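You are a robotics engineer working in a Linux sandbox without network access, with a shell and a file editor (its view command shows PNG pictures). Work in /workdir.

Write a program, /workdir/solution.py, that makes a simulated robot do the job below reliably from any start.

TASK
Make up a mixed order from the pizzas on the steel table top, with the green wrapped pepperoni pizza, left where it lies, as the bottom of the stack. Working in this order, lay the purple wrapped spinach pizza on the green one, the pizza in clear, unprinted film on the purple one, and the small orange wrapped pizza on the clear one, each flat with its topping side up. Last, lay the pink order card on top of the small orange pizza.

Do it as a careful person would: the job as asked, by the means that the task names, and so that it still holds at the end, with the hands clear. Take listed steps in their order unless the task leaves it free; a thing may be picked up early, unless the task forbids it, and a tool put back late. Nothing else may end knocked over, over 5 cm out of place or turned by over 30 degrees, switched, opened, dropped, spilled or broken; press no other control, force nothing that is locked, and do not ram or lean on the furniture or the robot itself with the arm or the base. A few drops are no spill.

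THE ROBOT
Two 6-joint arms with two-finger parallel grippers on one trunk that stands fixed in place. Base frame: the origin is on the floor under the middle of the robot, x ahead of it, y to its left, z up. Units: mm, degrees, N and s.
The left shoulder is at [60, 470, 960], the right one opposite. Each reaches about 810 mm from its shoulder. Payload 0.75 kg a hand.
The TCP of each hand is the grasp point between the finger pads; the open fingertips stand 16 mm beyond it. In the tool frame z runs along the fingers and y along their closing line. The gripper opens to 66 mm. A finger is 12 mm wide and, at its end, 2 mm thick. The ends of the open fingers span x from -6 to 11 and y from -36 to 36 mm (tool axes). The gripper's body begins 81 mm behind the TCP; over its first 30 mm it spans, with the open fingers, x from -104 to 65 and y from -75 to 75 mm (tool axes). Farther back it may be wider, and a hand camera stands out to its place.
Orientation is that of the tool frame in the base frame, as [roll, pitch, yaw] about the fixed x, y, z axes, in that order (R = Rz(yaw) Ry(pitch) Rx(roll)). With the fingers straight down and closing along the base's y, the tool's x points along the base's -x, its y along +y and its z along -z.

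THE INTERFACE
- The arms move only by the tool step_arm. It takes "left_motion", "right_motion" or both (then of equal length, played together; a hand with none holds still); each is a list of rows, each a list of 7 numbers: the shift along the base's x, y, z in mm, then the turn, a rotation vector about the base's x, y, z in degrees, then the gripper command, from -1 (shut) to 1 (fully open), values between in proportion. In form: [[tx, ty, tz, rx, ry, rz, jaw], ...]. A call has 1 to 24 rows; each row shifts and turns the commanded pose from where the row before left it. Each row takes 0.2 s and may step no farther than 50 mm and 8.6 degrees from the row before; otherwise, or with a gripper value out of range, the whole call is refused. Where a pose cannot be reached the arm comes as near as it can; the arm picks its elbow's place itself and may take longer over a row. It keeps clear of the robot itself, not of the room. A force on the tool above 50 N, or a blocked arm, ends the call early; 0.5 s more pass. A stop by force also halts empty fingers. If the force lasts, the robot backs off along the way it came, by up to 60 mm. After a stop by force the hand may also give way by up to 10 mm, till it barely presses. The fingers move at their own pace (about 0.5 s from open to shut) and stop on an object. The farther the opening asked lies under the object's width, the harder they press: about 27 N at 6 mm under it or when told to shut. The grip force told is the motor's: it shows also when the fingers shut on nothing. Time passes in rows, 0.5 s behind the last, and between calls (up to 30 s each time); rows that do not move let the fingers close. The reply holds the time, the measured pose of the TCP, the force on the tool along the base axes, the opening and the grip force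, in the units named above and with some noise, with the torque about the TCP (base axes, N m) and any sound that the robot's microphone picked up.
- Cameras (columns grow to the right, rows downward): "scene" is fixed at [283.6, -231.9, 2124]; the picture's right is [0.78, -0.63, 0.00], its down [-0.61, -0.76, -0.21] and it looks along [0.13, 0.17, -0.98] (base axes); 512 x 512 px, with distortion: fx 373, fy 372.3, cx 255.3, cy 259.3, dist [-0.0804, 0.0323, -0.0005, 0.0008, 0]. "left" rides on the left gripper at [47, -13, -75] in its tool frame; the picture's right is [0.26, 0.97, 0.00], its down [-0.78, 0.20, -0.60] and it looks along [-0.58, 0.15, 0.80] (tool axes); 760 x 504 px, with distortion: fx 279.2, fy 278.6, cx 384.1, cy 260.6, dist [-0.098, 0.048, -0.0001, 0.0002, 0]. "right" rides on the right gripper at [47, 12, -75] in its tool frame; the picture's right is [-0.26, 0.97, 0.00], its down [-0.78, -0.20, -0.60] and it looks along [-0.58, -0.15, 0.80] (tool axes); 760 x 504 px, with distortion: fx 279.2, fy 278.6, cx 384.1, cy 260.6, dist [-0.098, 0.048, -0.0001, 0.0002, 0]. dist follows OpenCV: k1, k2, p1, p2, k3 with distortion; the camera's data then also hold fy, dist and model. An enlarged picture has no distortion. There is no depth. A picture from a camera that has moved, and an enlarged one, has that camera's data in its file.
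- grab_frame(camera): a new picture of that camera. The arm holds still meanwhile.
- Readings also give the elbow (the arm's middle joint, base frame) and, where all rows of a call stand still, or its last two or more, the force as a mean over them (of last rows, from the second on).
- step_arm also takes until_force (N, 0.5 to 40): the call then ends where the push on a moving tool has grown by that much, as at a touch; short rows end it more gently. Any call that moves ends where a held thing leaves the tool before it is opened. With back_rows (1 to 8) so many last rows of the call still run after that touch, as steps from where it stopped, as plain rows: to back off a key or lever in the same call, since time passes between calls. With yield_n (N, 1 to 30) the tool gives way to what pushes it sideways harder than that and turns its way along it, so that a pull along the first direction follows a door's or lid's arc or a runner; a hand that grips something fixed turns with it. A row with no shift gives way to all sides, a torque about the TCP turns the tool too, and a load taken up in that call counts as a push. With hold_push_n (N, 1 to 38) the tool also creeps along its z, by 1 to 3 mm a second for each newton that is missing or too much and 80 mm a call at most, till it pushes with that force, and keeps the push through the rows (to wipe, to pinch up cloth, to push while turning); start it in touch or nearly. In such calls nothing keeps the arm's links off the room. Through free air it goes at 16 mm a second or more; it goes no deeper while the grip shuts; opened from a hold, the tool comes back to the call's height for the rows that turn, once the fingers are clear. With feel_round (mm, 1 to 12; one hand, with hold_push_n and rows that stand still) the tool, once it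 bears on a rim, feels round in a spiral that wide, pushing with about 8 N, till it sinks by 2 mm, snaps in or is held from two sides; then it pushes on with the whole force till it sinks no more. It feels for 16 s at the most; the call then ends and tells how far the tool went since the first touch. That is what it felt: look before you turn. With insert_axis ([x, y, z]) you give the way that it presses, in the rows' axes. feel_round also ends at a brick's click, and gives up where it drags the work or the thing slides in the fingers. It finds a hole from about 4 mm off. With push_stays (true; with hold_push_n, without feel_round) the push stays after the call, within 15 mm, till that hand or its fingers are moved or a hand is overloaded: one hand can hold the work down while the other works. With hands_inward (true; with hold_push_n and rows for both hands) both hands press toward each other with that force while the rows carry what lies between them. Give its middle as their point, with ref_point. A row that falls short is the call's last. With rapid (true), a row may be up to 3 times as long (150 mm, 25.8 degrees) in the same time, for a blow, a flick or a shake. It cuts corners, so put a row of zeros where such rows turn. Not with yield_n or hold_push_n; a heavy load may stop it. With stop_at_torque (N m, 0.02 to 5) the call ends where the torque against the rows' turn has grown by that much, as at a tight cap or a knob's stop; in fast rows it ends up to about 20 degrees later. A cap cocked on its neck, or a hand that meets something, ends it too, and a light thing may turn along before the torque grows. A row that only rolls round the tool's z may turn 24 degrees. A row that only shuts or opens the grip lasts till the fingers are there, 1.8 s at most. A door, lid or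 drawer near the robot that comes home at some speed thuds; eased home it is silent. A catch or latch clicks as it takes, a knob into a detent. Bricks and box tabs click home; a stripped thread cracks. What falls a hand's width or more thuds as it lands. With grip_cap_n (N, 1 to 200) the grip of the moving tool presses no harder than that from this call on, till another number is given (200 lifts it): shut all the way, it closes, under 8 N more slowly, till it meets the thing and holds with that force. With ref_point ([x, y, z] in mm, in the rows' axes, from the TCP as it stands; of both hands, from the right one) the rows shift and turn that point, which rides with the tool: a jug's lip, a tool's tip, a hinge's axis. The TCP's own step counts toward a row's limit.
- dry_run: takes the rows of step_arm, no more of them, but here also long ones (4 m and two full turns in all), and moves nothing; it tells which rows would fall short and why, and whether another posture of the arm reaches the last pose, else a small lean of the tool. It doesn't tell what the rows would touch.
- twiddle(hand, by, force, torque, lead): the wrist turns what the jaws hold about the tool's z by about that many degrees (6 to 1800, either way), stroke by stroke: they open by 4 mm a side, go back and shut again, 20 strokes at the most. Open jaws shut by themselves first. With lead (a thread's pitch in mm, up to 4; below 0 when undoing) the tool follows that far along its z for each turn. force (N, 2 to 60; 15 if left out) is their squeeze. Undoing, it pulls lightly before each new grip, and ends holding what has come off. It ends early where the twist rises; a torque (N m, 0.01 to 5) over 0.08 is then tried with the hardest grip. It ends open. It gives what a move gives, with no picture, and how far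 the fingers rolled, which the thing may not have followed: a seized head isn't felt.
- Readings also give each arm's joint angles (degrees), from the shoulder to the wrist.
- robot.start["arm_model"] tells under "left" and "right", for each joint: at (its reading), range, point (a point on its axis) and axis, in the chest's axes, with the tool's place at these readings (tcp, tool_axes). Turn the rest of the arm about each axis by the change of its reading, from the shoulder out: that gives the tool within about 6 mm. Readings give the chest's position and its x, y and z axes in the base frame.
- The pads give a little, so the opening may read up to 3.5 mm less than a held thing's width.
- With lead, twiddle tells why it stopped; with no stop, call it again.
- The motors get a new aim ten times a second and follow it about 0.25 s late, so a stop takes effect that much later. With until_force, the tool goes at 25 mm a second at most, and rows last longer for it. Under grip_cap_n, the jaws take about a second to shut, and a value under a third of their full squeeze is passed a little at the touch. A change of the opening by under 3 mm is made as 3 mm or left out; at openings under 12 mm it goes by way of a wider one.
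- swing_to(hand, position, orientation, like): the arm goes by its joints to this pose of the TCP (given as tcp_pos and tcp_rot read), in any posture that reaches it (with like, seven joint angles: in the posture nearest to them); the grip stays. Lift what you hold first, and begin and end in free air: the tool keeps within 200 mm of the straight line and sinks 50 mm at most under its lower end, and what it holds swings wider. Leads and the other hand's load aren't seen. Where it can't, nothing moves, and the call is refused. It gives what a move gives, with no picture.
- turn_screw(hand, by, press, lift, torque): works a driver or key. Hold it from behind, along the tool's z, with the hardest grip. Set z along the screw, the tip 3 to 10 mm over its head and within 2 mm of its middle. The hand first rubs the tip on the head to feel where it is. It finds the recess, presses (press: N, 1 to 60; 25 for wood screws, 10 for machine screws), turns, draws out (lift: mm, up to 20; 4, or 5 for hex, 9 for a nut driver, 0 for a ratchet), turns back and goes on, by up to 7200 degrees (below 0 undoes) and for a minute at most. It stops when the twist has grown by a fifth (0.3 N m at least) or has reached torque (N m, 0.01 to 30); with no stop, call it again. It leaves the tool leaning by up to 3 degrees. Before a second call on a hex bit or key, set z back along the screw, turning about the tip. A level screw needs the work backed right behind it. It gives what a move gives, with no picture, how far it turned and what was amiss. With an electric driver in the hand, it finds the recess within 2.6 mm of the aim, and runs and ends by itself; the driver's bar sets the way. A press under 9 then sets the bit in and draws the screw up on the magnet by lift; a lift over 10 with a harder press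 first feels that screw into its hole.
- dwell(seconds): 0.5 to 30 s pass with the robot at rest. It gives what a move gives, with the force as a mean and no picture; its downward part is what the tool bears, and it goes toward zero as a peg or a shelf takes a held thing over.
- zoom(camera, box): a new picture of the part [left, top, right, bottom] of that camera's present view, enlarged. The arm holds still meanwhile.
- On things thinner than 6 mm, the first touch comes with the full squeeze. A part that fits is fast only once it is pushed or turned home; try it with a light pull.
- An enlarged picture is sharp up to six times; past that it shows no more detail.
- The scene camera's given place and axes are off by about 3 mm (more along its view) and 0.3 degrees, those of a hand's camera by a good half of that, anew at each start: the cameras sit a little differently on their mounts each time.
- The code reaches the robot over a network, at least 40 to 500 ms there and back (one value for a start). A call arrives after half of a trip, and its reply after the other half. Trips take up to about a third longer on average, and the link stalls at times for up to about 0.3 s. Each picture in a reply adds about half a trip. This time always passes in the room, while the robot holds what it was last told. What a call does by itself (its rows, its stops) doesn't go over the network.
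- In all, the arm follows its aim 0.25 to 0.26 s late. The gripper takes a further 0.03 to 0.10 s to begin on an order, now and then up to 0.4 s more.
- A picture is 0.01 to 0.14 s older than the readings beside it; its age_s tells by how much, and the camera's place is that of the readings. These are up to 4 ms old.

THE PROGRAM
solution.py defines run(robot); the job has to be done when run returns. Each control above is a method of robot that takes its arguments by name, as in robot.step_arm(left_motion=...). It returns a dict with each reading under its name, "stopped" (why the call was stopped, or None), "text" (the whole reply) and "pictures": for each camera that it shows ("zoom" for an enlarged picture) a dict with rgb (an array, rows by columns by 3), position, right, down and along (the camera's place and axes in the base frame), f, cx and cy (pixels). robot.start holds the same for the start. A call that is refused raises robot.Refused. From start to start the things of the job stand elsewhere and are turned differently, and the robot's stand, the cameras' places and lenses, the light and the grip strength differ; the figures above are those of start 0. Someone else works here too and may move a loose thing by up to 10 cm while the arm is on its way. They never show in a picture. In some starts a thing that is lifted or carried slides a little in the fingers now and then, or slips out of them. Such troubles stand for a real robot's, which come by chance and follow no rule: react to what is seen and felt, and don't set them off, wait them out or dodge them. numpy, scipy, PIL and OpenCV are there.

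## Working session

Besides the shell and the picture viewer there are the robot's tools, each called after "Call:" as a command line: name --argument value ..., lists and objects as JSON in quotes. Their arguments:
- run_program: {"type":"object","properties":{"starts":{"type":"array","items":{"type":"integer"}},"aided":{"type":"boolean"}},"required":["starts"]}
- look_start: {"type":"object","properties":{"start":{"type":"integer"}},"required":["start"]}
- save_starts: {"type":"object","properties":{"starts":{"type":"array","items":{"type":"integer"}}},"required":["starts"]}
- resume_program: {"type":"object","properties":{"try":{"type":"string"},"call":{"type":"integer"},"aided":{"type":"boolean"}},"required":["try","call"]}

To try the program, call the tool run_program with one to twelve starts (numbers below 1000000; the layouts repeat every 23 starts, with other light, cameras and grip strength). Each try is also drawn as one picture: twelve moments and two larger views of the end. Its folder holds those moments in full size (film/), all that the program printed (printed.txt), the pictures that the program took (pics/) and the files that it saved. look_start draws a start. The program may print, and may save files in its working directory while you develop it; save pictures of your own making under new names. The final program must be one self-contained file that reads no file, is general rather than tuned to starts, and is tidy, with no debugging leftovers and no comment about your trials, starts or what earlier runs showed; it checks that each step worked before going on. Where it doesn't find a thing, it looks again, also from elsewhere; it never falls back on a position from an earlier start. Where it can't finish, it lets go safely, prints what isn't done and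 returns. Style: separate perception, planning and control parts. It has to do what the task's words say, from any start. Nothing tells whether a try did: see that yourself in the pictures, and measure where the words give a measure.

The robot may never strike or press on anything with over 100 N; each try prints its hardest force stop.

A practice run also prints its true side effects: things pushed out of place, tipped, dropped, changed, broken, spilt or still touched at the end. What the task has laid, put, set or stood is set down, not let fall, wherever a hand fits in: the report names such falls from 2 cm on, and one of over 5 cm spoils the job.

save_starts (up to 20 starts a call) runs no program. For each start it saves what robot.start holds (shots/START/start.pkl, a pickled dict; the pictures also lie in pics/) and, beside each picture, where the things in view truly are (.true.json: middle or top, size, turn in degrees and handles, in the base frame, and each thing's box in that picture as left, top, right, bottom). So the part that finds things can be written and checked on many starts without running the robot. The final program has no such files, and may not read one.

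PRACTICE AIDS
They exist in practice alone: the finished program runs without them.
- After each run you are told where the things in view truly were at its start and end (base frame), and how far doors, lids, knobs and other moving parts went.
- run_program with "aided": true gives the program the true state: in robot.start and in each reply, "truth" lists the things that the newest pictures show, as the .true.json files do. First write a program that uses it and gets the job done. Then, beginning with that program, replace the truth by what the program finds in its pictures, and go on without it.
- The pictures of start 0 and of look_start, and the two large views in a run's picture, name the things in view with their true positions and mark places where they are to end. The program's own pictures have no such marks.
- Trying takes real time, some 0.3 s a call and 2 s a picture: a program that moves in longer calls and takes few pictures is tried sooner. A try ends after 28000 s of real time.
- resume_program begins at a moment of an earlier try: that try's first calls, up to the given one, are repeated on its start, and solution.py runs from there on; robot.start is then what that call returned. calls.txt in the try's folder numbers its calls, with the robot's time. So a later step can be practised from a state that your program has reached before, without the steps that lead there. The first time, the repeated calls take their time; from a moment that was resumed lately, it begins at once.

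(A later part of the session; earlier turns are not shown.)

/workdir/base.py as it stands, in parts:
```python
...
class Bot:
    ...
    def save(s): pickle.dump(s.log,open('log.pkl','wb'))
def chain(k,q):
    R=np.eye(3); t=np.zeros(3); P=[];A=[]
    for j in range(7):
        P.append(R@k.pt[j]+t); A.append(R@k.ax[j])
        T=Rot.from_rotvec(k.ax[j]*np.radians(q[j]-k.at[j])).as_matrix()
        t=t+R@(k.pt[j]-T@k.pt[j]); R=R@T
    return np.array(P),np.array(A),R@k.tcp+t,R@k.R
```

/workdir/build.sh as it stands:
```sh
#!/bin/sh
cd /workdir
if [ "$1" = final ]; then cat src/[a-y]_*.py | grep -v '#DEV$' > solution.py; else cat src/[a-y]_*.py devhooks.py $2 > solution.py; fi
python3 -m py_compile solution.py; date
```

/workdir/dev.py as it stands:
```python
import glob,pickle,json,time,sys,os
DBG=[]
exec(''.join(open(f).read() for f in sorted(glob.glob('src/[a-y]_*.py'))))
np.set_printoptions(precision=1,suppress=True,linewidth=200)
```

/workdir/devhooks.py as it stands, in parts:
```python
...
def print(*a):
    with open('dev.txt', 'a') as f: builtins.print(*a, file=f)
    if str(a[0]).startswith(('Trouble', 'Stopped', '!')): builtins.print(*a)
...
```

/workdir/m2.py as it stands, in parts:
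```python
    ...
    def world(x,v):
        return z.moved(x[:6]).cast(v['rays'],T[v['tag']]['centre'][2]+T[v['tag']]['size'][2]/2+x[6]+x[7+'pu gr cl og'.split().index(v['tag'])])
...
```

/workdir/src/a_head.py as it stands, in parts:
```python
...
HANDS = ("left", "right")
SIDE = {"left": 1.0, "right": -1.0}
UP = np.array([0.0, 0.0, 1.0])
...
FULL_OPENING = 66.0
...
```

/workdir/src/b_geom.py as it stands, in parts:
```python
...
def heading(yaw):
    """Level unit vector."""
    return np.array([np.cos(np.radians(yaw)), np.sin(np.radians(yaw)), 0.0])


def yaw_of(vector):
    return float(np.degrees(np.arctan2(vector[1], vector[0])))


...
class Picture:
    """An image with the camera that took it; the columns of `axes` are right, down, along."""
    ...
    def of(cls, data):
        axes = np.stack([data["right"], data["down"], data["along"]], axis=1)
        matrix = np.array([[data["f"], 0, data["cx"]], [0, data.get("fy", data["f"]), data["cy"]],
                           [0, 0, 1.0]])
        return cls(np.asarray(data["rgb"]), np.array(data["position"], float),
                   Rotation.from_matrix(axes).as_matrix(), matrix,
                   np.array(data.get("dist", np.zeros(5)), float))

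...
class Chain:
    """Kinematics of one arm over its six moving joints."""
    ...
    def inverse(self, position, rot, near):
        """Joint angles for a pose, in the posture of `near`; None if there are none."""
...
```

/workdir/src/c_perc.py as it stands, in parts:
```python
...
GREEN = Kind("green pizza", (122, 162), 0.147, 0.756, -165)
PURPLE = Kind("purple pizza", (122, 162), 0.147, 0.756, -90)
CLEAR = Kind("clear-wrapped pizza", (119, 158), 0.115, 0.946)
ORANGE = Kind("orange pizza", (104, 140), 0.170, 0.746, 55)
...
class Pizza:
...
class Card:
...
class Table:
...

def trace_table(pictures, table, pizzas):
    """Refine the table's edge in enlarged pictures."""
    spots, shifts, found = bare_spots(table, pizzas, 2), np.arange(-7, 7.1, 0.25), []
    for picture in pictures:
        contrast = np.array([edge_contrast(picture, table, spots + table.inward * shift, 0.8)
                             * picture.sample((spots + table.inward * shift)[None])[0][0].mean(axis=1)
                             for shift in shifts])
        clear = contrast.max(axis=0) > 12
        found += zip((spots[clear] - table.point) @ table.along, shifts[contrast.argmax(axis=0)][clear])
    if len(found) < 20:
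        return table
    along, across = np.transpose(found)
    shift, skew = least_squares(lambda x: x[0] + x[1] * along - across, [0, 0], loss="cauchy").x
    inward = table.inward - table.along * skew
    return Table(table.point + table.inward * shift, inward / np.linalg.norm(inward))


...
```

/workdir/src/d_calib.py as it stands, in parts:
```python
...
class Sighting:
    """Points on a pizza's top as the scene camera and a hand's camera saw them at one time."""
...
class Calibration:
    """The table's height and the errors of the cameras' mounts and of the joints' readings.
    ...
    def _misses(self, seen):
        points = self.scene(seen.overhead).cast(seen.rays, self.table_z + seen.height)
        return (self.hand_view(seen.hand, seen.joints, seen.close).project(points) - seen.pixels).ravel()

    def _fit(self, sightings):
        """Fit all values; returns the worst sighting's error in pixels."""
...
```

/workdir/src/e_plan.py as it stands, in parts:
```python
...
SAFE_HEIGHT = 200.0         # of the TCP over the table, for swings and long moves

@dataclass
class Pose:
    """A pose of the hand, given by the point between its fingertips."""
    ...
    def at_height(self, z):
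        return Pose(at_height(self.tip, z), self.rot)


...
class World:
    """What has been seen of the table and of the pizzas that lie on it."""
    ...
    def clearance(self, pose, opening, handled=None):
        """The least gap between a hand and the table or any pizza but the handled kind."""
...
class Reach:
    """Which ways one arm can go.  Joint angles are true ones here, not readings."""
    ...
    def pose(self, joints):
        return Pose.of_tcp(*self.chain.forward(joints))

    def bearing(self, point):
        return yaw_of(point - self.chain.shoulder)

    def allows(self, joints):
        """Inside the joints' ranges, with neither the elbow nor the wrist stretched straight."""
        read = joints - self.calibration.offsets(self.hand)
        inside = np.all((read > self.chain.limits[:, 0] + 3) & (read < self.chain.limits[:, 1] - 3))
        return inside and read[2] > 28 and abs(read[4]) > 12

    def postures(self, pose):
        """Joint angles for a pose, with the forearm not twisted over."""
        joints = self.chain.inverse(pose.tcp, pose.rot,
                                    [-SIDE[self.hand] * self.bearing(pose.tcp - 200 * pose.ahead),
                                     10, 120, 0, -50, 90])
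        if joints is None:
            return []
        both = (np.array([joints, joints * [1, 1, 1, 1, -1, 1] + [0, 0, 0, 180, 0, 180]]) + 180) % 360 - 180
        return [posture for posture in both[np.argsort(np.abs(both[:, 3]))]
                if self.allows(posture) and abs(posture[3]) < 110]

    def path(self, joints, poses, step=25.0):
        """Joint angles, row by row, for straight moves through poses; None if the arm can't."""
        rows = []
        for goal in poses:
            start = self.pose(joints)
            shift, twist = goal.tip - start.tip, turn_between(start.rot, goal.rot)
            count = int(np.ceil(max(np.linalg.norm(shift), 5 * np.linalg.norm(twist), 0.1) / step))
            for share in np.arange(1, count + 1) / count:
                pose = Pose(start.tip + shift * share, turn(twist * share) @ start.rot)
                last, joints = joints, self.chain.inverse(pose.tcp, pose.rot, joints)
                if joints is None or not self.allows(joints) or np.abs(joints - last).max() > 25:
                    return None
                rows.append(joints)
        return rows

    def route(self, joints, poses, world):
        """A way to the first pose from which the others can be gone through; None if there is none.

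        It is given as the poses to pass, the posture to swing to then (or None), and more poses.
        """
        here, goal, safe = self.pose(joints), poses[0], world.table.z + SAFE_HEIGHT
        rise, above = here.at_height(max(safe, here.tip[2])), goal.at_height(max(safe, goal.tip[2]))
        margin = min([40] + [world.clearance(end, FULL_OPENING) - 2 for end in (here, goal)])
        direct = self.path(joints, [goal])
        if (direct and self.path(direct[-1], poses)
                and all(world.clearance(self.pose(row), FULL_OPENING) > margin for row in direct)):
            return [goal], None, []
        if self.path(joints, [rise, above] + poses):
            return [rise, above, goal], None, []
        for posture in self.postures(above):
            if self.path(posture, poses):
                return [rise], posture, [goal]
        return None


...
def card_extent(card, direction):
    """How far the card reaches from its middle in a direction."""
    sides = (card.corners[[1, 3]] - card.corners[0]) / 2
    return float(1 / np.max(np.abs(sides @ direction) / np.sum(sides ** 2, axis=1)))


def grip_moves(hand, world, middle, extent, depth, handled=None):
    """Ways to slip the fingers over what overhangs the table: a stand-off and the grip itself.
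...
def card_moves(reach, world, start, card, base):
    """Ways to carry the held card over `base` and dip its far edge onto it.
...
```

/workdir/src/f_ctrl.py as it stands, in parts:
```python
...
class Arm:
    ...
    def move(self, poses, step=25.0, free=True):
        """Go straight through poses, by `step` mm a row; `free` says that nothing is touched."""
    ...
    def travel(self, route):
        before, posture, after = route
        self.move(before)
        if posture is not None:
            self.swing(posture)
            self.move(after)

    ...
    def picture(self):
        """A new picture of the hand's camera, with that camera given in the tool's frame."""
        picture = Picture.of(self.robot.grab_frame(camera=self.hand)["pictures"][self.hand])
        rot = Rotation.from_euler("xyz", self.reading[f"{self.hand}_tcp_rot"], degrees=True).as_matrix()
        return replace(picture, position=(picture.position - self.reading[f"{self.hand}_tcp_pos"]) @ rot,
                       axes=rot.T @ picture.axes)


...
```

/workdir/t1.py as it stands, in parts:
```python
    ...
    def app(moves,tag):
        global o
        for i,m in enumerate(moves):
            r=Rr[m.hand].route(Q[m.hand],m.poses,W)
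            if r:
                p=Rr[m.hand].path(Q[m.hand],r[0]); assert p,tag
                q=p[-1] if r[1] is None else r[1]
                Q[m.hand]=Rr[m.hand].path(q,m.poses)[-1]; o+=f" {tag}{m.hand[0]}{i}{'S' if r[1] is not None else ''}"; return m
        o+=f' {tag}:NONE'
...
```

```bash
cd /workdir && cat > t2.py <<'E'
exec(open('dev.py').read())
s=0
st=pickle.load(open(f'shots/{s}/start.pkl','rb')); T=json.load(open(f'shots/{s}/pics/000_scene.true.json'))['things']
cal=Calibration({h:Chain(st,h) for h in HANDS}); Rr={h:Reach(h,cal) for h in HANDS}
P={k:Pizza(k,at_height(t['centre'],t['foot_top_z'][1]),t['size'][0]/2) for k,t in zip((PURPLE,GREEN,CLEAR,ORANGE),T)}
n=heading(T[4]['yaw']+90); tb=Table(at_height(T[4]['centre']-n*30,T[0]['foot_top_z'][0]),n); W=World(tb,P)
h='right'; P[ORANGE].top=P[GREEN].top+UP*58
c=Card(np.array([T[4]['centre']+n*38*a+tb.along*63*b for a,b in((1,1),(1,-1),(-1,-1),(-1,1))])); c.corners-=n*12
m=next(grip_moves(h,W,c.middle,lambda w:card_extent(c,w),16))
q=Rr[h].postures(m.poses[1])[0]; print(q)
for m2 in list(card_moves(Rr[h],W,m.poses[1],c,P[ORANGE]))[:4]:
    print(yaw_of(m2.poses[-1].ahead))
    qq=q
    for x in m2.poses:
        r=Rr[h].chain.inverse(x.tcp,x.rot,qq); print('  ',x.tip,r); qq=qq if r is None else r
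E
python3 t2.py
```

```text
[-21.   27.7 150.  -18.  -87.9  90.6]
10.144838111654025
   [ 496.  -555.8  913. ] [-18.7  24.6 145.1 -16.  -80.   92.8]
   [ 496.  -555.8 1046. ] [-18.7  -6.1 142.9 -21.1 -48.8 104.2]
   [ 564.8 -106.7 1046. ] [ 48.1  25.5  96.5  55.7 -48.   45.5]
   [ 564.8 -106.7 1046. ] [ 46.2  21.5  82.7 116.7 -35.9 -13.6]
   [ 564.8 -106.7 1006.2] [ 46.2  23.8  87.  107.9 -33.4  -2.9]
   [ 568.2 -106.1  990.1] [ 43.8  27.6  74.6 141.8 -41.6 -35.6]
   [ 534.8 -112.1  990.1] [ 46.1  22.2  83.5 137.9 -40.5 -29.6]
   [ 534.8 -112.1 1030.1] [ 46.1  20.5  78.3 142.6 -45.8 -36. ]
0.14483811165402471
   [ 496.  -555.8  913. ] [-18.7  24.6 145.1 -16.  -80.   92.8]
   [ 496.  -555.8 1046. ] [-18.7  -6.1 142.9 -21.1 -48.8 104.2]
   [ 564.5 -104.  1046. ] [ 51.7  30.2  88.4  69.2 -56.9  34.8]
   [ 564.5 -104.  1046. ] [ 49.5  26.3  74.9 116.2 -48.8  -8.9]
   [ 564.5 -104.  1006.2] [ 49.5  28.4  79.4 110.7 -46.2  -0.8]
   [ 568.  -104.   990.1] [ 46.4  31.7  67.7 137.  -51.9 -25.1]
   [ 534.  -104.1  990.1] [ 49.4  26.9  75.8 134.1 -51.6 -19.6]
   [ 534.  -104.1 1030.1] [ 49.4  25.5  70.3 137.6 -56.5 -25.5]
19.14483811165403
   [ 496.  -555.8  913. ] [-18.7  24.6 145.1 -16.  -80.   92.8]
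   [ 496.  -555.8 1046. ] [-18.7  -6.1 142.9 -21.1 -48.8 104.2]
   [ 565.4 -109.1 1046. ] [ 43.9  22.5 101.6  39.4 -41.2  58.3]
   [ 565.4 -109.1 1046. ] [ 42.6  18.4  87.4 121.1 -24.4 -22.4]
   [ 565.4 -109.1 1006.2] [ 42.6  20.9  91.6 106.7 -21.7  -6.8]
   [ 568.7 -107.9  990.1] [ 40.9  25.1  78.7 150.4 -33.8 -49.8]
   [ 536.6 -119.1  990.1] [ 42.6  19.2  88.2 145.9 -31.7 -44. ]
   [ 536.6 -119.1 1030.1] [ 42.6  17.3  83.1 151.2 -37.6 -50.3]
-9.855161888345977
   [ 496.  -555.8  913. ] [-18.7  24.6 145.1 -16.  -80.   92.8]
   [ 496.  -555.8 1046. ] [-18.7  -6.1 142.9 -21.1 -48.8 104.2]
   [ 564.8 -101.4 1046. ] [ 54.2  36.2  77.6  78.9 -66.4  26.1]
   [ 564.8 -101.4 1046. ] [ 51.9  32.8  64.1 117.  -61.7  -7. ]
   [ 564.8 -101.4 1006.2] [ 51.9  34.4  69.  113.6 -58.9  -0.2]
   [ 568.2 -102.   990.1] [ 48.5  37.4  57.9 134.9 -63.2 -18.4]
   [534.7 -96.1 990.1] [ 51.7  33.3  65.1 133.1 -63.4 -13.4]
   [ 534.7  -96.1 1030.1] [ 51.7  32.4  58.9 135.3 -68.3 -19. ]
```

```bash
cd /workdir && python3 - <<'E'
s=open('src/e_plan.py').read()
a=s.index("    def postures(self, pose):"); b=s.index("    def path(self")
s=s[:a]+'''    @staticmethod
    def untwisted(joints):
        return abs(joints[3]) < 110

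    def postures(self, pose):
        """Joint angles for a pose, with the forearm not twisted over."""
        near = [-SIDE[self.hand] * self.bearing(pose.tcp - 200 * pose.ahead), 10, 120, 0, -50, 90]
        joints = self.chain.inverse(pose.tcp, pose.rot, near)
        if joints is None:
            return []
        both = (np.array([joints, joints * [1, 1, 1, 1, -1, 1] + [0, 0, 0, 180, 0, 180]]) + 180) % 360 - 180
        return [posture for posture in both[np.argsort(np.abs(both[:, 3]))]
                if self.allows(posture) and self.untwisted(posture)]

'''+s[b:]
a=s.index("        here, goal, safe = self.pose(joints)"); b=s.index("@dataclass\nclass Move")
s=s[:a]+'''        def leads_on(rows):
            return rows and self.untwisted(rows[-1]) and self.path(rows[-1], poses)

        here, goal, safe = self.pose(joints), poses[0], world.table.z + SAFE_HEIGHT
        rise, above = here.at_height(max(safe, here.tip[2])), goal.at_height(max(safe, goal.tip[2]))
        margin = min([40] + [world.clearance(end, FULL_OPENING) - 2 for end in (here, goal)])
        direct = self.path(joints, [goal])
        if leads_on(direct) and all(world.clearance(self.pose(row), FULL_OPENING) > margin for row in direct):
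            return [goal], None, []
        if leads_on(self.path(joints, [rise, above, goal])):
            return [rise, above, goal], None, []
        for posture in self.postures(above):
            if leads_on(self.path(posture, [goal])):
                return self.way_up(joints, safe), posture, [goal]
        return None

    def way_up(self, joints, height):
        """The pose straight above the hand that is nearest to a height, as a list; empty if there is none."""
        here = self.pose(joints)
        ways = ([here.at_height(z)] for z in np.arange(height, here.tip[2], -15))
        return next((way for way in ways if self.path(joints, way)), [])


'''+s[b:]
open('src/e_plan.py','w').write(s)
s=open('src/f_ctrl.py').read()
s=s.replace("""        self.move(before)
        if posture""","""        if before:
            self.move(before)
        if posture""")
open('src/f_ctrl.py','w').write(s)
E
sed -i 's/assert p,tag/assert p is not None,tag/' t1.py; python3 t1.py
```

```text
0: vl0 vl0 vl0 vl0S vl0S vl0 restl0S vr0 vr0S vr0S vr0S vr0S vr2 restr0S | gl0 lay0 -23 pushl0 | gl1 lay0 -23 pushl0 | gr0 lay0 17 pushr0 restr0 | dragr0S gr0S card 0 [ 46.  20.  78. 143. -46. -36.] 1s
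1: vl0 vl0 vl0 vl0S vl0S vl2 restl0S vr0 vr0 vr0 vr0S vr0S vr2 restr0S | gl0S lay0 -18 pushl0 | gl2 lay0 -18 pushl0 | gr0 lay0 22 pushr0 restr0 | dragr0S gr0S card 0 [ 39.  25.  72. 144. -48. -39.] 1s
2: vl0 vl0 vl0 vl0S vl0S vl0 restl0S vr0 vr0S vr0S vr0S vr0S vr2 restr0S | gl0 lay0 -24 pushl0 | gl0 lay0 -24 pushl0 | gr0 lay0 16 pushr0 restr0 | dragr0S gr0S card 0 [ 45.  24.  75. 143. -46. -37.] 1s
5: vl0 vl0S vl0S vl0S vl0S vl0 restl0S vr0 vr0S vr0S vr0S vr0S vr4 restr0S | gl0S lay0 -16 pushl0 | gl0 lay0 -16 pushl0 | gr0 lay0 24 pushr0 restr0 | dragr1S gr0S card 2 [ 43.  36.  49. 159. -51. -61.] 1s
6: vl0 vl0 vl0 vl0S vl0S vl0 restl0S vr0 vr0S vr0S vr0S vr0S vr2 restr0S | gl0 lay0 -24 pushl0 | gl0 lay0 -24 pushl0 | gr0 lay0 16 pushr0 restr0 | dragr0S gr0S card 0 [ 44.  21.  78. 142. -46. -36.] 1s
7: vl0 vl0 vl0 vl0S vl0S vl2 restl0S vr0 vr0S vr0S vr0S vr0S vr9 restr0 | gl0 lay0 -21 pushl0 | gl0 lay0 -21 pushl0 | gr0 lay0 19 pushr0 restr0 | dragr1S gr0S card 6 [ 38.  38.  50. 158. -49. -59.] 1s
8: vl0 vl0 vl0 vl0S vl0S vl0 restl0S vr0 vr0S vr0S vr0S vr0S vr0 restr0S | gl0S lay0 -19 pushl0 | gl2 lay0 -19 pushl0 | gr0 lay0 21 pushr0 restr0 | dragr0S gr0S card 0 [ 40.  24.  74. 144. -47. -38.] 1s
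9: vl0 vl0S vl0S vl0S vl0S vl0 restl0S vr0 vr0S vr0S vr0S vr0S vr4 restr0S | gl0 lay0 -26 pushl0 | gl0 lay0 -26 pushl0 | gr0 lay0 14 pushr0 restr0S | dragr0S gr0S card 0 [ 43.  41.  43. 150. -57. -48.] 1s
12: vl0 vl0 vl0 vl0S vl0S vl0 restl0S vr0 vr0S vr0S vr0S vr0S vr0 restr0S | gl0S lay0 -20 pushl0 | gl0 lay0 -20 pushl0 | gr0 lay0 20 pushr0 restr0 | dragr0S gr0S card 0 [ 44.  21.  78. 142. -46. -36.] 0s
13: vl0 vl0 vl0 vl0S vl0S vl2 restl0S vr0 vr0 vr0 vr0S vr0S vr0 restr0S | gl0S lay0 -18 pushl0 | gl0 lay0 -18 pushl0 | gr0 lay0 22 pushr0 restr0 | dragr1S gr0S card 0 [ 38.  26.  72. 144. -47. -38.] 1s
14: vl0 vl0S vl0S vl0S vl0S vl0 restl0S vr0 vr0S vr0S vr0S vr0S vr2 restr0S | gl0S lay0 -25 pushl0 | gl0 lay0 -25 pushl0 | gr0 lay0 15 pushr0 restr0 | dragr0S gr0S card 0 [ 41.  21.  76. 143. -47. -37.] 1s
15: vl0 vl0 vl0 vl0S vl0S vl0 restl0S vr0 vr0S vr0S vr0S vr0S vr4 restr0S | gl0S lay0 -17 pushl0 | gl0 lay0 -17 pushl0 | gr0 lay0 23 pushr0 restr0 | dragr0S gr0S card 0 [ 47.  35.  54. 148. -53. -45.] 1s
16: vl0 vl0S vl0S vl0S vl0S vl0 restl0S vr0 vr0S vr0S vr0S vr0S vr4 restr0S | gl0S lay0 -21 pushl0 | gl0 lay0 -21 pushl0 | gr0 lay0 19 pushr0 restr0S | dragr0S gr0S card 2 [ 42.  40.  45. 159. -51. -61.] 1s
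18: vl0S vl0S vl0S vl0S vl0S vl0 restl0S vr0 vr0S vr0S vr0S vr0S vr4 restr0S | gl0S lay0 -17 pushl0 | gl0S lay0 -17 pushl0 | gr0 lay0 23 pushr0 restr0S | dragr0S gr0S card 0 [ 47.  36.  50. 149. -56. -47.] 1s
19: vl0 vl0S vl0S vl0S vl0S vl2 restl0S vr0 vr0S vr0S vr0S vr0S vr0 restr0S | gl0S lay0 -20 pushl0 | gl3S lay0 -20 pushl0 | gr0 lay0 20 pushr0 restr0 | dragr0S gr0S card 0 [ 40.  21.  75. 144. -48. -39.] 1s
```

```bash
cd /workdir && ./build.sh
```

```text
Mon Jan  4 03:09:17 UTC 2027
```

Call:
run_program --starts '[0,5]' --aided true

```text
start 0: the program crashed; ended at 90 s after 80 calls; force stops 0; side effects: none; picture: runs/007_start0/film.png
truly, at the start (base frame, mm): wrapped pizza middle [595.0, 201.0, 907.0], turned 177.0 degrees; wrapped pizza middle [580.0, -104.0, 907.0], turned 177.0 degrees; clear-wrapped pizza middle [559.0, 503.0, 905.0], turned 177.0 degrees; small wrapped pizza middle [560.0, -404.0, 909.0], turned 177.0 degrees; order card middle [500.0, -556.0, 898.0], turned -93.0 degrees
truly, at the end (base frame, mm): wrapped pizza middle [595.0, 201.0, 907.0], turned 177.0 degrees; wrapped pizza middle [580.0, -104.0, 907.0], turned 177.0 degrees; clear-wrapped pizza middle [559.0, 503.0, 905.0], turned 177.0 degrees; small wrapped pizza middle [560.0, -404.0, 909.0], turned 177.0 degrees; order card middle [500.0, -556.0, 898.0], turned -93.0 degrees; piece of crust middle [604.0, -687.0, 907.0]; scrap tub middle [603.0, -721.0, 937.0], turned -93.0 degrees; piece of crust middle [601.0, -754.0, 906.0]
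Trouble: row 1 steps farther than a row can; nothing moved
Trouble: row 1 steps farther than a row can; nothing moved
Traceback (most recent call last):
  File "solution.py", line 1336, in work_at
    if step():
       ~~~~^^
  File "solution.py", line 1072, in survey
    self.rest()
    ~~~~~~~~~^^
  File "solution.py", line 1137, in rest
    self.approach([rest_move(self.busy.reach, self.world.table)], FULL_OPENING)
    ~~~~~~~~~~~~~^^^^^^^^^^^^^^^^^^^^^^^^^^^^^^^^^^^^^^^^^^^^^^^^^^^^^^^^^^^^^^
  File "solution.py", line 1131, in approach
    arm.travel(route)
    ~~~~~~~~~~^^^^^^^
  File "solution.py", line 943, in travel
    self.move(before)
    ~~~~~~~~~^^^^^^^^
  File "solution.py", line 918, in move
    self._play(commands)
    ~~~~~~~~~~^^^^^^^^^^
  File "solution.py", line 898, in _play
    self.reading = self.robot.step_arm(**{f"{self.hand}_motion": rows})
                   ~~~~~~~~~~~~~~~~~~~^^^^^^^^^^^^^^^^^^^^^^^^^^^^^^^^^
Refused: row 1 steps farther than a row can; nothing moved

During handling of the above exception, another exception occurred:

Traceback (most recent call last):
  File "solution.py", line 1357, in run
    job.work_at(steps[0][1])
    ~~~~~~~~~~~^^^^^^^^^^^^^
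  File "solution.py", line 1340, in work_at
    dev_truth(self, 'trouble', 'scene')  #DEV
    ~~~~~~~~~^^^^^^^^^^^^^^^^^^^^^^^^^^
  File "solution.py", line 1392, in dev_truth
    print(tag, tip, [(t['name'][:5], t['centre'], t['yaw'], t['tilt']) for t in dev_true() if tag == 'trouble' or level_distance(t['centre'], tip) < 170])
                                                  ~^^^^^^^
KeyError: 'yaw'

start 5: the program crashed; ended at 95 s after 79 calls; force stops 0; side effects: none; picture: runs/007_start5/film.png
truly, at the start (base frame, mm): wrapped pizza middle [617.0, 259.0, 919.0], turned -176.0 degrees; wrapped pizza middle [638.0, -40.0, 919.0], turned -176.0 degrees; clear-wrapped pizza middle [596.0, 582.0, 917.0], turned 2.0 degrees; small wrapped pizza middle [653.0, -344.0, 920.0], turned -176.0 degrees; order card middle [610.0, -503.0, 910.0], turned -86.0 degrees
truly, at the end (base frame, mm): wrapped pizza middle [617.0, 259.0, 919.0], turned -176.0 degrees; wrapped pizza middle [638.0, -40.0, 919.0], turned -176.0 degrees; clear-wrapped pizza middle [596.0, 582.0, 917.0], turned 2.0 degrees; small wrapped pizza middle [653.0, -344.0, 920.0], turned -176.0 degrees; order card middle [610.0, -503.0, 910.0], turned -86.0 degrees; piece of crust middle [729.0, -621.0, 918.0]; scrap tub middle [731.0, -655.0, 948.0], turned -86.0 degrees
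Trouble: row 1 steps farther than a row can; nothing moved
Trouble: row 1 steps farther than a row can; nothing moved
Traceback (most recent call last):
  File "solution.py", line 1336, in work_at
    if step():
       ~~~~^^
  File "solution.py", line 1072, in survey
    self.rest()
    ~~~~~~~~~^^
  File "solution.py", line 1137, in rest
    self.approach([rest_move(self.busy.reach, self.world.table)], FULL_OPENING)
    ~~~~~~~~~~~~~^^^^^^^^^^^^^^^^^^^^^^^^^^^^^^^^^^^^^^^^^^^^^^^^^^^^^^^^^^^^^^
  File "solution.py", line 1131, in approach
    arm.travel(route)
    ~~~~~~~~~~^^^^^^^
  File "solution.py", line 943, in travel
    self.move(before)
    ~~~~~~~~~^^^^^^^^
  File "solution.py", line 918, in move
    self._play(commands)
    ~~~~~~~~~~^^^^^^^^^^
  File "solution.py", line 898, in _play
    self.reading = self.robot.step_arm(**{f"{self.hand}_motion": rows})
                   ~~~~~~~~~~~~~~~~~~~^^^^^^^^^^^^^^^^^^^^^^^^^^^^^^^^^
Refused: row 1 steps farther than a row can; nothing moved

During handling of the above exception, another exception occurred:

Traceback (most recent call last):
  File "solution.py", line 1357, in run
    job.work_at(steps[0][1])
    ~~~~~~~~~~~^^^^^^^^^^^^^
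  File "solution.py", line 1340, in work_at
    dev_truth(self, 'trouble', 'scene')  #DEV
    ~~~~~~~~~^^^^^^^^^^^^^^^^^^^^^^^^^^
  File "solution.py", line 1392, in dev_truth
    print(tag, tip, [(t['name'][:5], t['centre'], t['yaw'], t['tilt']) for t in dev_true() if tag == 'trouble' or level_distance(t['centre'], tip) < 170])
                                                  ~^^^^^^^
KeyError: 'yaw'
```

```bash
cd /workdir && cut -c1-220 runs/007_start0/dev.txt; grep -n "Trouble" -B6 -A3 runs/007_start5/dev.txt | cut -c1-200
```

```text
  3 l s [ 360.  530. 1100.] err [ 2.2  1.  -4.8] q [-11 -50 159   0 -18  90] w 66.0 
  6 r s [ 360. -530. 1100.] err [ 3.  -0.1 -5.7] q [-12 -50 159  -1 -18  91] w 66.0 
seen green pizza [ 582.2 -105.5  910.7] R 146.4 (1.0,) ('err', [2.2, -1.5, 3.7], 147.0, 'tilt', 0)
seen purple pizza [597.4 197.  910.6] R 146.4 (1.0,) ('err', [2.4, -4.0, 3.6], 147.0, 'tilt', 0)
seen clear-wrapped pizza [560.5 495.9 908.2] R 142.6 (0.91,) ('err', [1.5, -7.1, 3.2], 143.5, 'tilt', 0)
seen orange pizza [ 563.5 -403.6  910.7] R 126.3 (0.98,) ('err', [3.5, 0.4, 1.7], 127.0, 'tilt', 1)
  13 r T [ 389. -376. 1080.] err [-0.1 -0.9 -0.8] q [ 30 -37 154  48 -31  49] w 66.0 
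view right 0 orange pizza 116
  16 r T [ 390. -388. 1100.] err [-0.   2.2 -1.5] q [ 30 -41 149  62 -25  33] w 66.0 
  19 r s [ 428. -320. 1100.] err [-2.1 -2.2 -6.7] q [  50  -15  118  -71   62 -146] w 66.0 
  20 r T [ 429. -320. 1096.] err [0.6 1.1 0.2] q [  50  -14  118  -72   62 -145] w 66.0 
view right 0 orange pizza 143
  22 r T [ 427. -326. 1100.] err [0.9 0.7 1.8] q [  50  -14  117  -72   63 -146] w 66.0 
  26 r s [ 394. -330. 1100.] err [ 2.6  3.4 -7.6] q [ 58 -16 139  74 -73 -14] w 66.0 
  27 r T [ 394. -330. 1069.] err [ 0.4  0.9 -0. ] q [ 58 -12 142  72 -75  -6] w 66.0 
view right 0 orange pizza 75
  29 r T [ 395. -328. 1100.] err [-0.1  1.5 -0.1] q [ 58 -16 139  74 -73 -13] w 66.0 
  33 r s [ 432.  -72. 1100.] err [ 0.1 -1.3 -8. ] q [ 66  16  79 -62  64 133] w 66.0 
  34 r T [ 432.  -72. 1099.] err [0.9 0.5 2.2] q [ 66  16  78 -63  65 133] w 66.0 
view right 1 green pizza 123
  38 r s [ 395. -113. 1100.] err [  0.1   6.2 -15.9] q [ 66   1 123  57 -53  45] w 66.0 
  39 r T [ 395. -113. 1072.] err [-0.6 -0.1  0.1] q [ 66   3 125  53 -57  50] w 66.0 
view right 1 green pizza 89
  44 r T [ 426.  152. 1080.] err [ 0.2 -1.5 -1. ] q [ 72  42  56  82 -41  11] w 66.0 
view right 2 purple pizza 79
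Trouble: row 1 steps farther than a row can; nothing moved
trouble [ 423.5  151.2 1080.1] [('wrapp', [595.0, 201.0, 907.0], 177.0, 0), ('wrapp', [580.0, -104.0, 907.0], 177.0, 0), ('clear', [559.0, 503.0, 905.0], 177.0, 0), ('small', [560.0, -404.0, 909.0], 177.0, 1), ('order', 
rot: [91.8, 0.7, 121.6]
right_wrist_force: [-7.5, -21.3, 0.4]
right_torque: [0.03, -0.16, -0.28]
right_width: 66.0
right_grip_force: 0.1
right_joint angles: [71.8, 42.5, 0.0, 56.4, 82.4, -40.6, 10.7]
right_elbow: [137.0, -236.1, 1141.0]
right joints allow a turn about the tool's z of: [160.0, -180.0]
chest position: [0.1, -0.0, 960.1]
chest axes: [[1.0, 0.0, 0.0], [0.0, 1.0, 0.0], [0.0, 0.0, 1.0]]
  48 r F [ 360.  112. 1100.] err [  1.2   7.1 -51.5] q [ 77  34  77  74 -47  23] w 66.0 
  50 r s [ 360. -530. 1100.] err [ 2.9  0.6 -4.7] q [-10 -49 158  -5 -20  93] w 66.0 
seen green pizza [571.3 -99.1 908.5] R 147.0 (1.0,) ('err', [-8.7, 4.9, 1.5], 147.0, 'tilt', 0)
seen purple pizza [587.1 205.2 908.5] R 147.1 (1.0,) ('err', [-7.9, 4.2, 1.5], 147.0, 'tilt', 0)
seen clear-wrapped pizza [550.9 506.5 906.1] R 143.4 (0.87,) ('err', [-8.1, 3.5, 1.1], 143.5, 'tilt', 0)
seen orange pizza [ 552.  -398.5  908.5] R 126.7 (0.97,) ('err', [-8.0, 5.5, -0.5], 127.0, 'tilt', 1)
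  56 l T [ 385.  444. 1072.] err [-0.1  1.3 -0.4] q [ 21 -40 157  52 -32  45] w 66.0 
view left 0 clear-wrapped pizza 98
  58 l T [ 383.  458. 1098.] err [ 0.7 -1.1 -1.6] q [ 21 -43 153  64 -29  31] w 66.0 
  62 l s [ 436.  397. 1098.] err [-2.1  1.3 -7.2] q [  41  -15  121  -71   64 -146] w 66.0 
  62 l T [ 436.  397. 1088.] err [ 1.2 -1.3 -0.7] q [  41  -14  122  -72   64 -145] w 66.0 
view left 0 clear-wrapped pizza 129
  65 l T [ 436.  390. 1098.] err [0.2 0.4 0.3] q [  41  -15  120  -71   64 -148] w 66.0 
  69 l s [ 404.  402. 1098.] err [ 2.6 -2.5 -6.9] q [ 48 -16 141  76 -73 -17] w 66.0 
  69 l T [ 404.  402. 1068.] err [-0.  -0.1  0. ] q [ 48 -13 144  74 -75  -9] w 66.0 
view left 0 clear-wrapped pizza 86
  72 l T [ 401.  401. 1098.] err [ 0.4 -1.6  0.6] q [ 48 -17 141  76 -73 -17] w 66.0 
  76 l s [ 443.  151. 1098.] err [-1.1  1.7 -8.5] q [ 61  10  90 -62  68 134] w 66.0 
  76 l T [ 443.  150. 1097.] err [-0.1  0.4 -2.1] q [ 61  10  89 -63  68 134] w 66.0 
view left 1 purple pizza 108
  79 l T [ 444.  141. 1098.] err [0.3 0.8 0.8] q [ 61  10  88 -63  69 132] w 66.0 
  82 l s [ 407.  189. 1098.] err [  1.1  -6.3 -12.8] q [ 60  -5 130  62 -55  39] w 66.0 
  83 l T [ 407.  189. 1072.] err [-0.1 -0.7  0.2] q [ 60  -4 133  59 -58  45] w 66.0 
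view left 1 purple pizza 94
  88 l T [ 394.  -94. 1077.] err [ 0.5  0.9 -1. ] q [ 76  36  68  84 -57  11] w 66.0 
view left 2 green pizza 104
Trouble: row 1 steps farther than a row can; nothing moved
20-view right 1 green pizza 115
21-  40 r s [ 459.  -57. 1100.] err [  1.7   6.4 -23.9] q [ 60  16 105  58 -44  38] w 66.0 
22-  41 r T [ 459.  -57. 1085.] err [-0.2  0.9 -3. ] q [ 60  15 106  56 -46  41] w 66.0 
23-view right 1 green pizza 80
24-  46 r T [ 456.  181. 1080.] err [ 0.2  0.5 -3.5] q [ 65  48  47  91 -21  -2] w 66.0 
25-view right 2 purple pizza 83
26:Trouble: row 1 steps farther than a row can; nothing moved
27-trouble [ 458.8  180.8 1072.6] [('wrapp', [617.0, 259.0, 919.0], -176.0, 0), ('wrapp', [638.0, -40.0, 919.0], -176.0, 0), ('clear', [596.0, 582.0, 917.0], 2.0, 0), ('small', [653.0, -344.0, 920.0],
28-ot: [95.1, 3.5, 133.9]
29-right_wrist_force: [-8.2, -19.0, 3.0]
--
57-view left 1 purple pizza 106
58-  86 l s [ 438.  228. 1109.] err [  2.4  -5.3 -13. ] q [ 53  -6 129  66 -56  40] w 66.0 
59-  87 l T [ 438.  228. 1083.] err [-0.9 -1.6  0.8] q [ 53  -5 132  63 -58  45] w 66.0 
60-view left 1 purple pizza 85
61-  92 l T [ 464.  -56. 1089.] err [-1.1  0.9  0.9] q [ 68  36  65  91 -58  10] w 66.0 
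62-view left 2 green pizza 88
63:Trouble: row 1 steps farther than a row can; nothing moved
```

```bash
cd /workdir && ls runs/007_start0 runs/007_start0/pics | head -80; cat > cal1.py <<'E'
exec(open('dev.py').read())
def load(run):
    st=pickle.load(open(f'runs/{run}/start.pkl','rb')); d=pickle.load(open(f'runs/{run}/calib.pkl','rb'))
    cal=Calibration({h:Chain(st,h) for h in HANDS})
    cal.sightings=[Sighting(**{k:(Picture(**v) if isinstance(v,dict) else v) for k,v in s.items()}) for s in d['sight']]
    return st,cal
if __name__=='__main__':
  np.set_printoptions(precision=2)
  for run in sys.argv[1:]:
    st,cal=load(run)
    for S in ([s for s in cal.sightings if s.hand=='right'],[s for s in cal.sightings if s.hand=='left'],cal.sightings):
        cal._fit(S); v=cal.values
        print(v[:7],v[7:19],v[19:],[round(float(np.sqrt(np.mean(cal._misses(s)**2))),2) for s in S],sep='\n  ')
E
python3 cal1.py 007_start0 007_start5
```

```text
runs/007_start0:
calib.pkl
calls.txt
dev.txt
film
film.png
log.pkl
pics
printed.txt
solution.py
start.pkl

runs/007_start0/pics:
000_left.json
000_left.png
000_right.json
000_right.png
000_scene.json
000_scene.png
004_scene.json
004_scene.png
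005_zoom.json
005_zoom.png
007_zoom.json
007_zoom.png
009_zoom.json
009_zoom.png
011_zoom.json
011_zoom.png
015_zoom.json
015_zoom.png
016_right.json
016_right.png
021_zoom.json
021_zoom.png
022_right.json
022_right.png
027_zoom.json
027_zoom.png
028_right.json
028_right.png
033_zoom.json
033_zoom.png
034_right.json
034_right.png
038_zoom.json
038_zoom.png
039_right.json
039_right.png
042_zoom.json
042_zoom.png
043_right.json
043_right.png
045_scene.json
045_scene.png
049_scene.json
049_scene.png
050_zoom.json
050_zoom.png
052_zoom.json
052_zoom.png
054_zoom.json
054_zoom.png
056_zoom.json
056_zoom.png
060_zoom.json
060_zoom.png
061_left.json
061_left.png
066_zoom.json
066_zoom.png
067_left.json
067_left.png
072_zoom.json
072_zoom.png
073_left.json
073_left.png
078_zoom.json
078_zoom.png
079_left.json
[-2.21 -3.13  2.65  5.62  0.17  0.45 -0.09]
  [-0.  0. -0.  0. -0.  0. -0. -0.  0.  0. -0. -0.]
  [-1.23 -0.85  0.81  4.45  1.48 -2.67  2.51  1.69 -3.11 -0.   -0.27 -0.02]
  [0.64, 0.43, 0.55, 0.56, 0.64, 0.46]
[-9.01  0.4  -1.63  1.63 -0.01  0.25 -0.02]
  [-0.51 -0.16  0.71  2.13 -0.88  3.29 -3.69  0.2   5.56  0.02 -0.31 -0.01]
  [-0. -0.  0.  0.  0. -0.  0.  0. -0. -0. -0. -0.]
  [0.28, 0.27, 0.47, 0.38, 0.39, 0.4]
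[-7.91 -0.54 -1.07 -0.61  0.06  0.47 -0.49]
  [-0.23 -0.01  0.53  2.11 -0.84  3.   -5.05  0.63  5.4   0.01 -0.22 -0.01]
  [-2.09 -0.24  0.64  4.67  1.61 -2.71  1.53  0.89 -5.86 -0.16 -0.04 -0.02]
  [1.19, 0.59, 0.98, 0.75, 0.67, 0.79, 0.6, 0.41, 0.61, 0.91, 0.41, 0.64]
[ 8.84  0.94  0.41  1.78  0.   -0.2   0.05]
  [ 0.  0. -0.  0.  0. -0. -0.  0. -0. -0. -0.  0.]
  [-0.45 -0.42  0.34  0.84 -0.65  2.91  0.21 -0.08 -0.83 -0.06 -0.01  0.02]
  [0.34, 0.3, 0.41, 0.56, 0.57, 0.42]
[ 5.16 -0.32  2.89  2.7  -0.15  0.05 -0.13]
  [ 0.91  0.37 -0.45 -1.95  1.25 -0.1  -1.13 -0.36  2.05 -0.02 -0.19  0.01]
  [-0. -0.  0.  0. -0.  0.  0. -0. -0. -0. -0.  0.]
  [0.59, 0.3, 0.41, 0.38, 0.94, 0.52]
[ 7.21  0.62  2.23  2.04  0.06 -0.11  0.3 ]
  [ 0.53  0.24 -0.44 -2.06  1.2  -0.1  -0.93 -0.75  2.94 -0.09 -0.24  0.01]
  [-0.14 -0.44  0.44  0.94 -0.63  2.95  0.64 -0.12 -1.1  -0.09 -0.04  0.02]
  [0.48, 0.32, 0.43, 0.55, 0.62, 0.4, 0.71, 0.41, 0.49, 0.42, 0.9, 0.56]
```

```bash
cd /workdir && python3 -c "
from PIL import Image
fs=['016_right','022_right','028_right','034_right','039_right','043_right']
W=Image.new('RGB',(1520,1512))
for i,f in enumerate(fs): W.paste(Image.open(f'runs/007_start0/pics/{f}.png'),((i%2)*760,(i//2)*504))
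W.save('pics/v.png')"
```

```text
(no output)
```

View /workdir/pics/v.png

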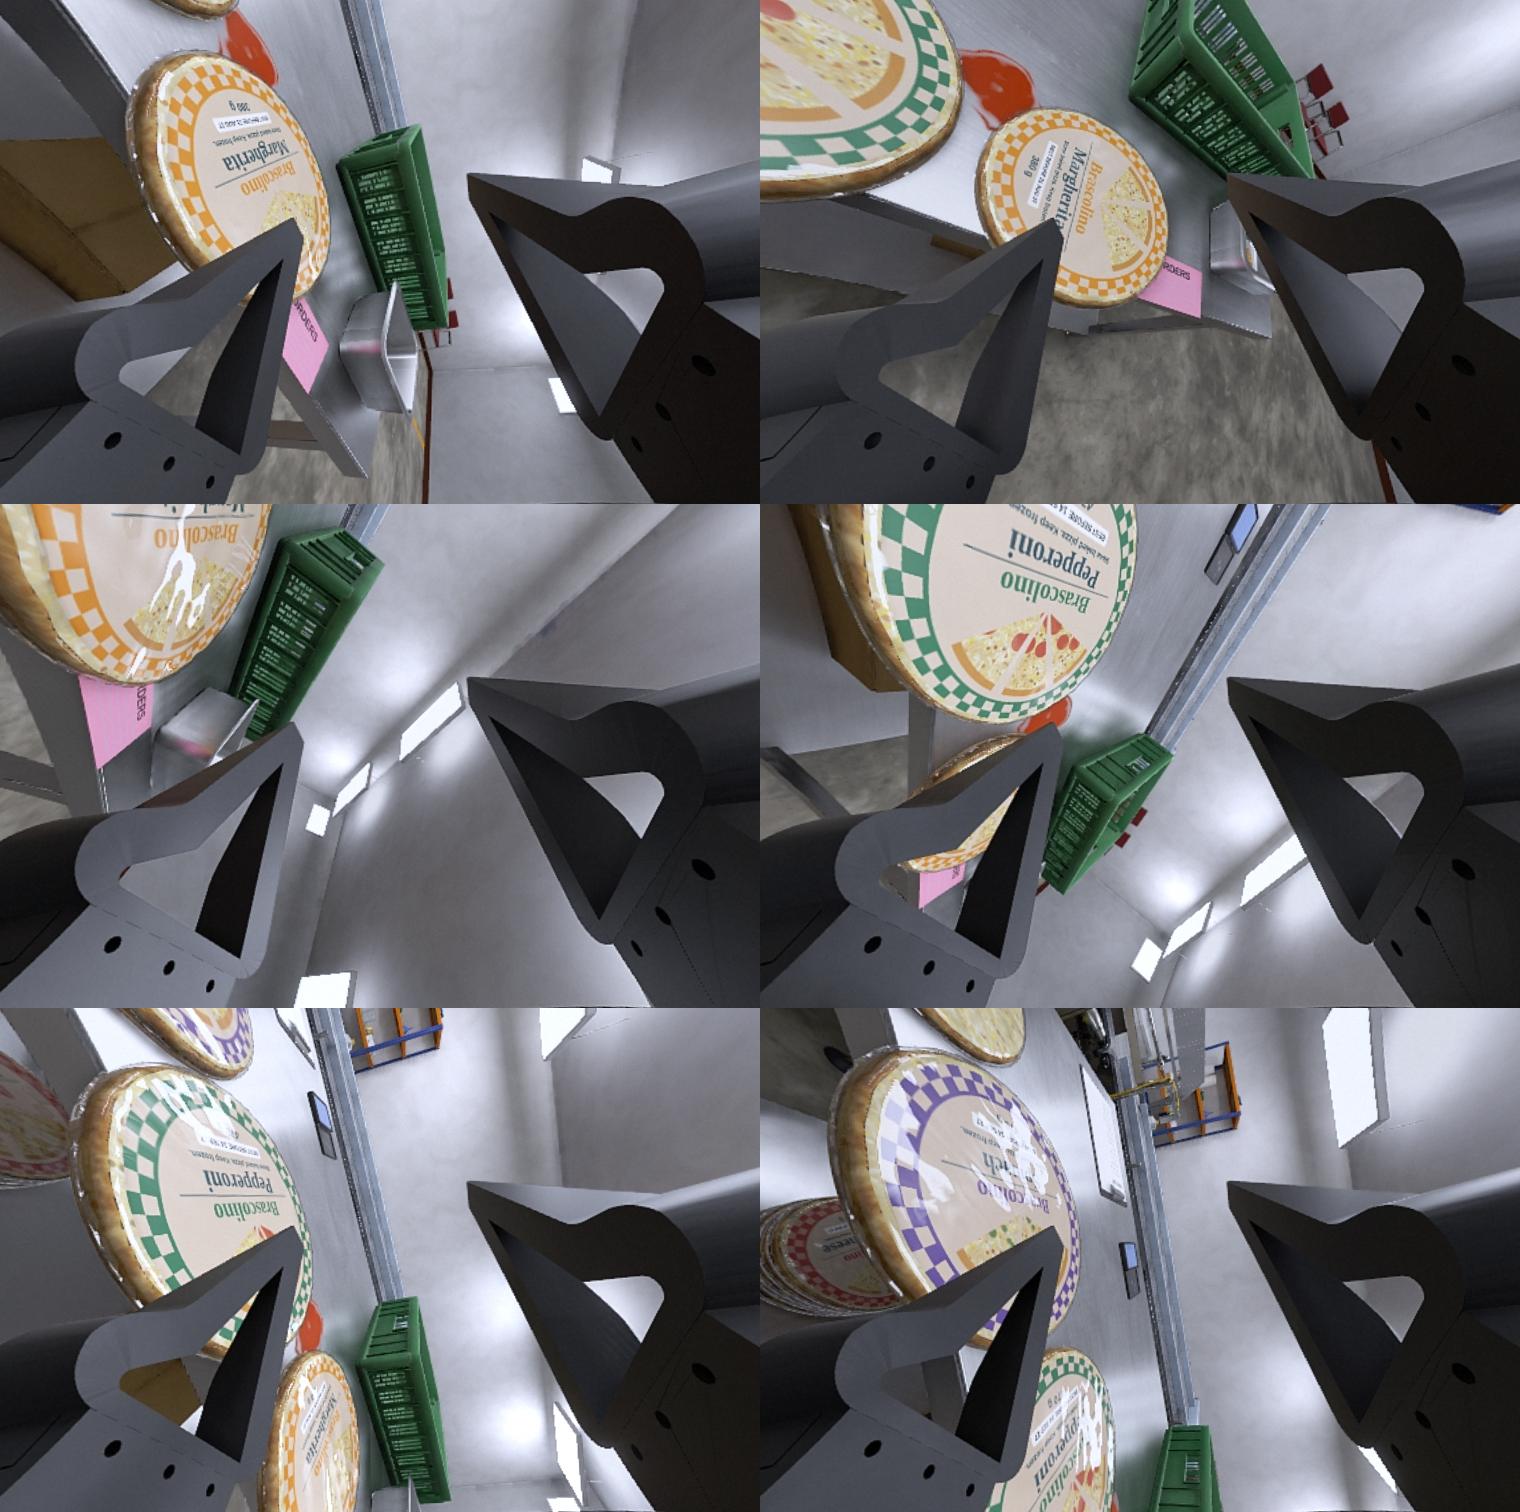

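```bash
cd /workdir && cat > fg.py <<'E'
exec(open('dev.py').read())
from scipy.optimize import minimize
np.set_printoptions(precision=1)
def tool_pic(st,h):
    p=Picture.of(st['pictures'][h]); R=Rotation.from_euler('xyz',st[h+'_tcp_rot'],degrees=True).as_matrix()
    return replace(p,position=(p.position-st[h+'_tcp_pos'])@R,axes=R.T@p.axes)
S={s:pickle.load(open(f'shots/{s}/start.pkl','rb')) for s in sorted(int(s) for s in os.listdir('shots'))}
if __name__=='__main__':
    from PIL import Image
    W=Image.new('RGB',(1520,1400))
    for i,s in enumerate(list(S)[:10]):
        for j,h in enumerate(HANDS):
            W.paste(Image.fromarray(S[s]['pictures'][h]['rgb']).resize((380,252)),(((2*i+j)%4)*380,((2*i+j)//4)*256))
        print(s,[ (tool_pic(S[s],h).position,S[s]['pictures'][h]['f'],S[s][h+'_width']) for h in HANDS])
    W.save('pics/v.png')
E
python3 fg.py
```

```text
0 [(array([ 47.1, -11.8, -76.2]), 279.2, 66.0), (array([ 45.6,  12.9, -75.4]), 279.2, 66.0)]
1 [(array([ 47.8, -11.7, -75.7]), 279.2, 65.9), (array([ 45.5,  12.7, -75.1]), 279.2, 65.9)]
2 [(array([ 47.4, -11.7, -76.3]), 279.2, 66.0), (array([ 45.8,  12.9, -75.3]), 279.2, 66.0)]
5 [(array([ 47.3, -11.4, -76.3]), 279.2, 66.0), (array([ 45.8,  12.9, -75.5]), 279.2, 66.0)]
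6 [(array([ 47.3, -11.5, -76.1]), 279.2, 66.0), (array([ 45.7,  13.3, -75.6]), 279.2, 66.0)]
7 [(array([ 47.5, -11.4, -76.3]), 279.2, 66.0), (array([ 45.6,  13. , -75.3]), 279.2, 66.0)]
8 [(array([ 47.6, -11.8, -76.2]), 279.2, 66.0), (array([ 45.6,  12.9, -75.5]), 279.2, 66.0)]
9 [(array([ 47.2, -11.5, -76.3]), 279.2, 66.0), (array([ 45.8,  12.9, -75.1]), 279.2, 66.0)]
12 [(array([ 47.2, -11.3, -76.2]), 279.2, 66.1), (array([ 45.5,  13.1, -75.3]), 279.2, 66.1)]
13 [(array([ 47.7, -11.8, -76. ]), 279.2, 65.9), (array([ 46. ,  13.3, -75.3]), 279.2, 65.9)]
```

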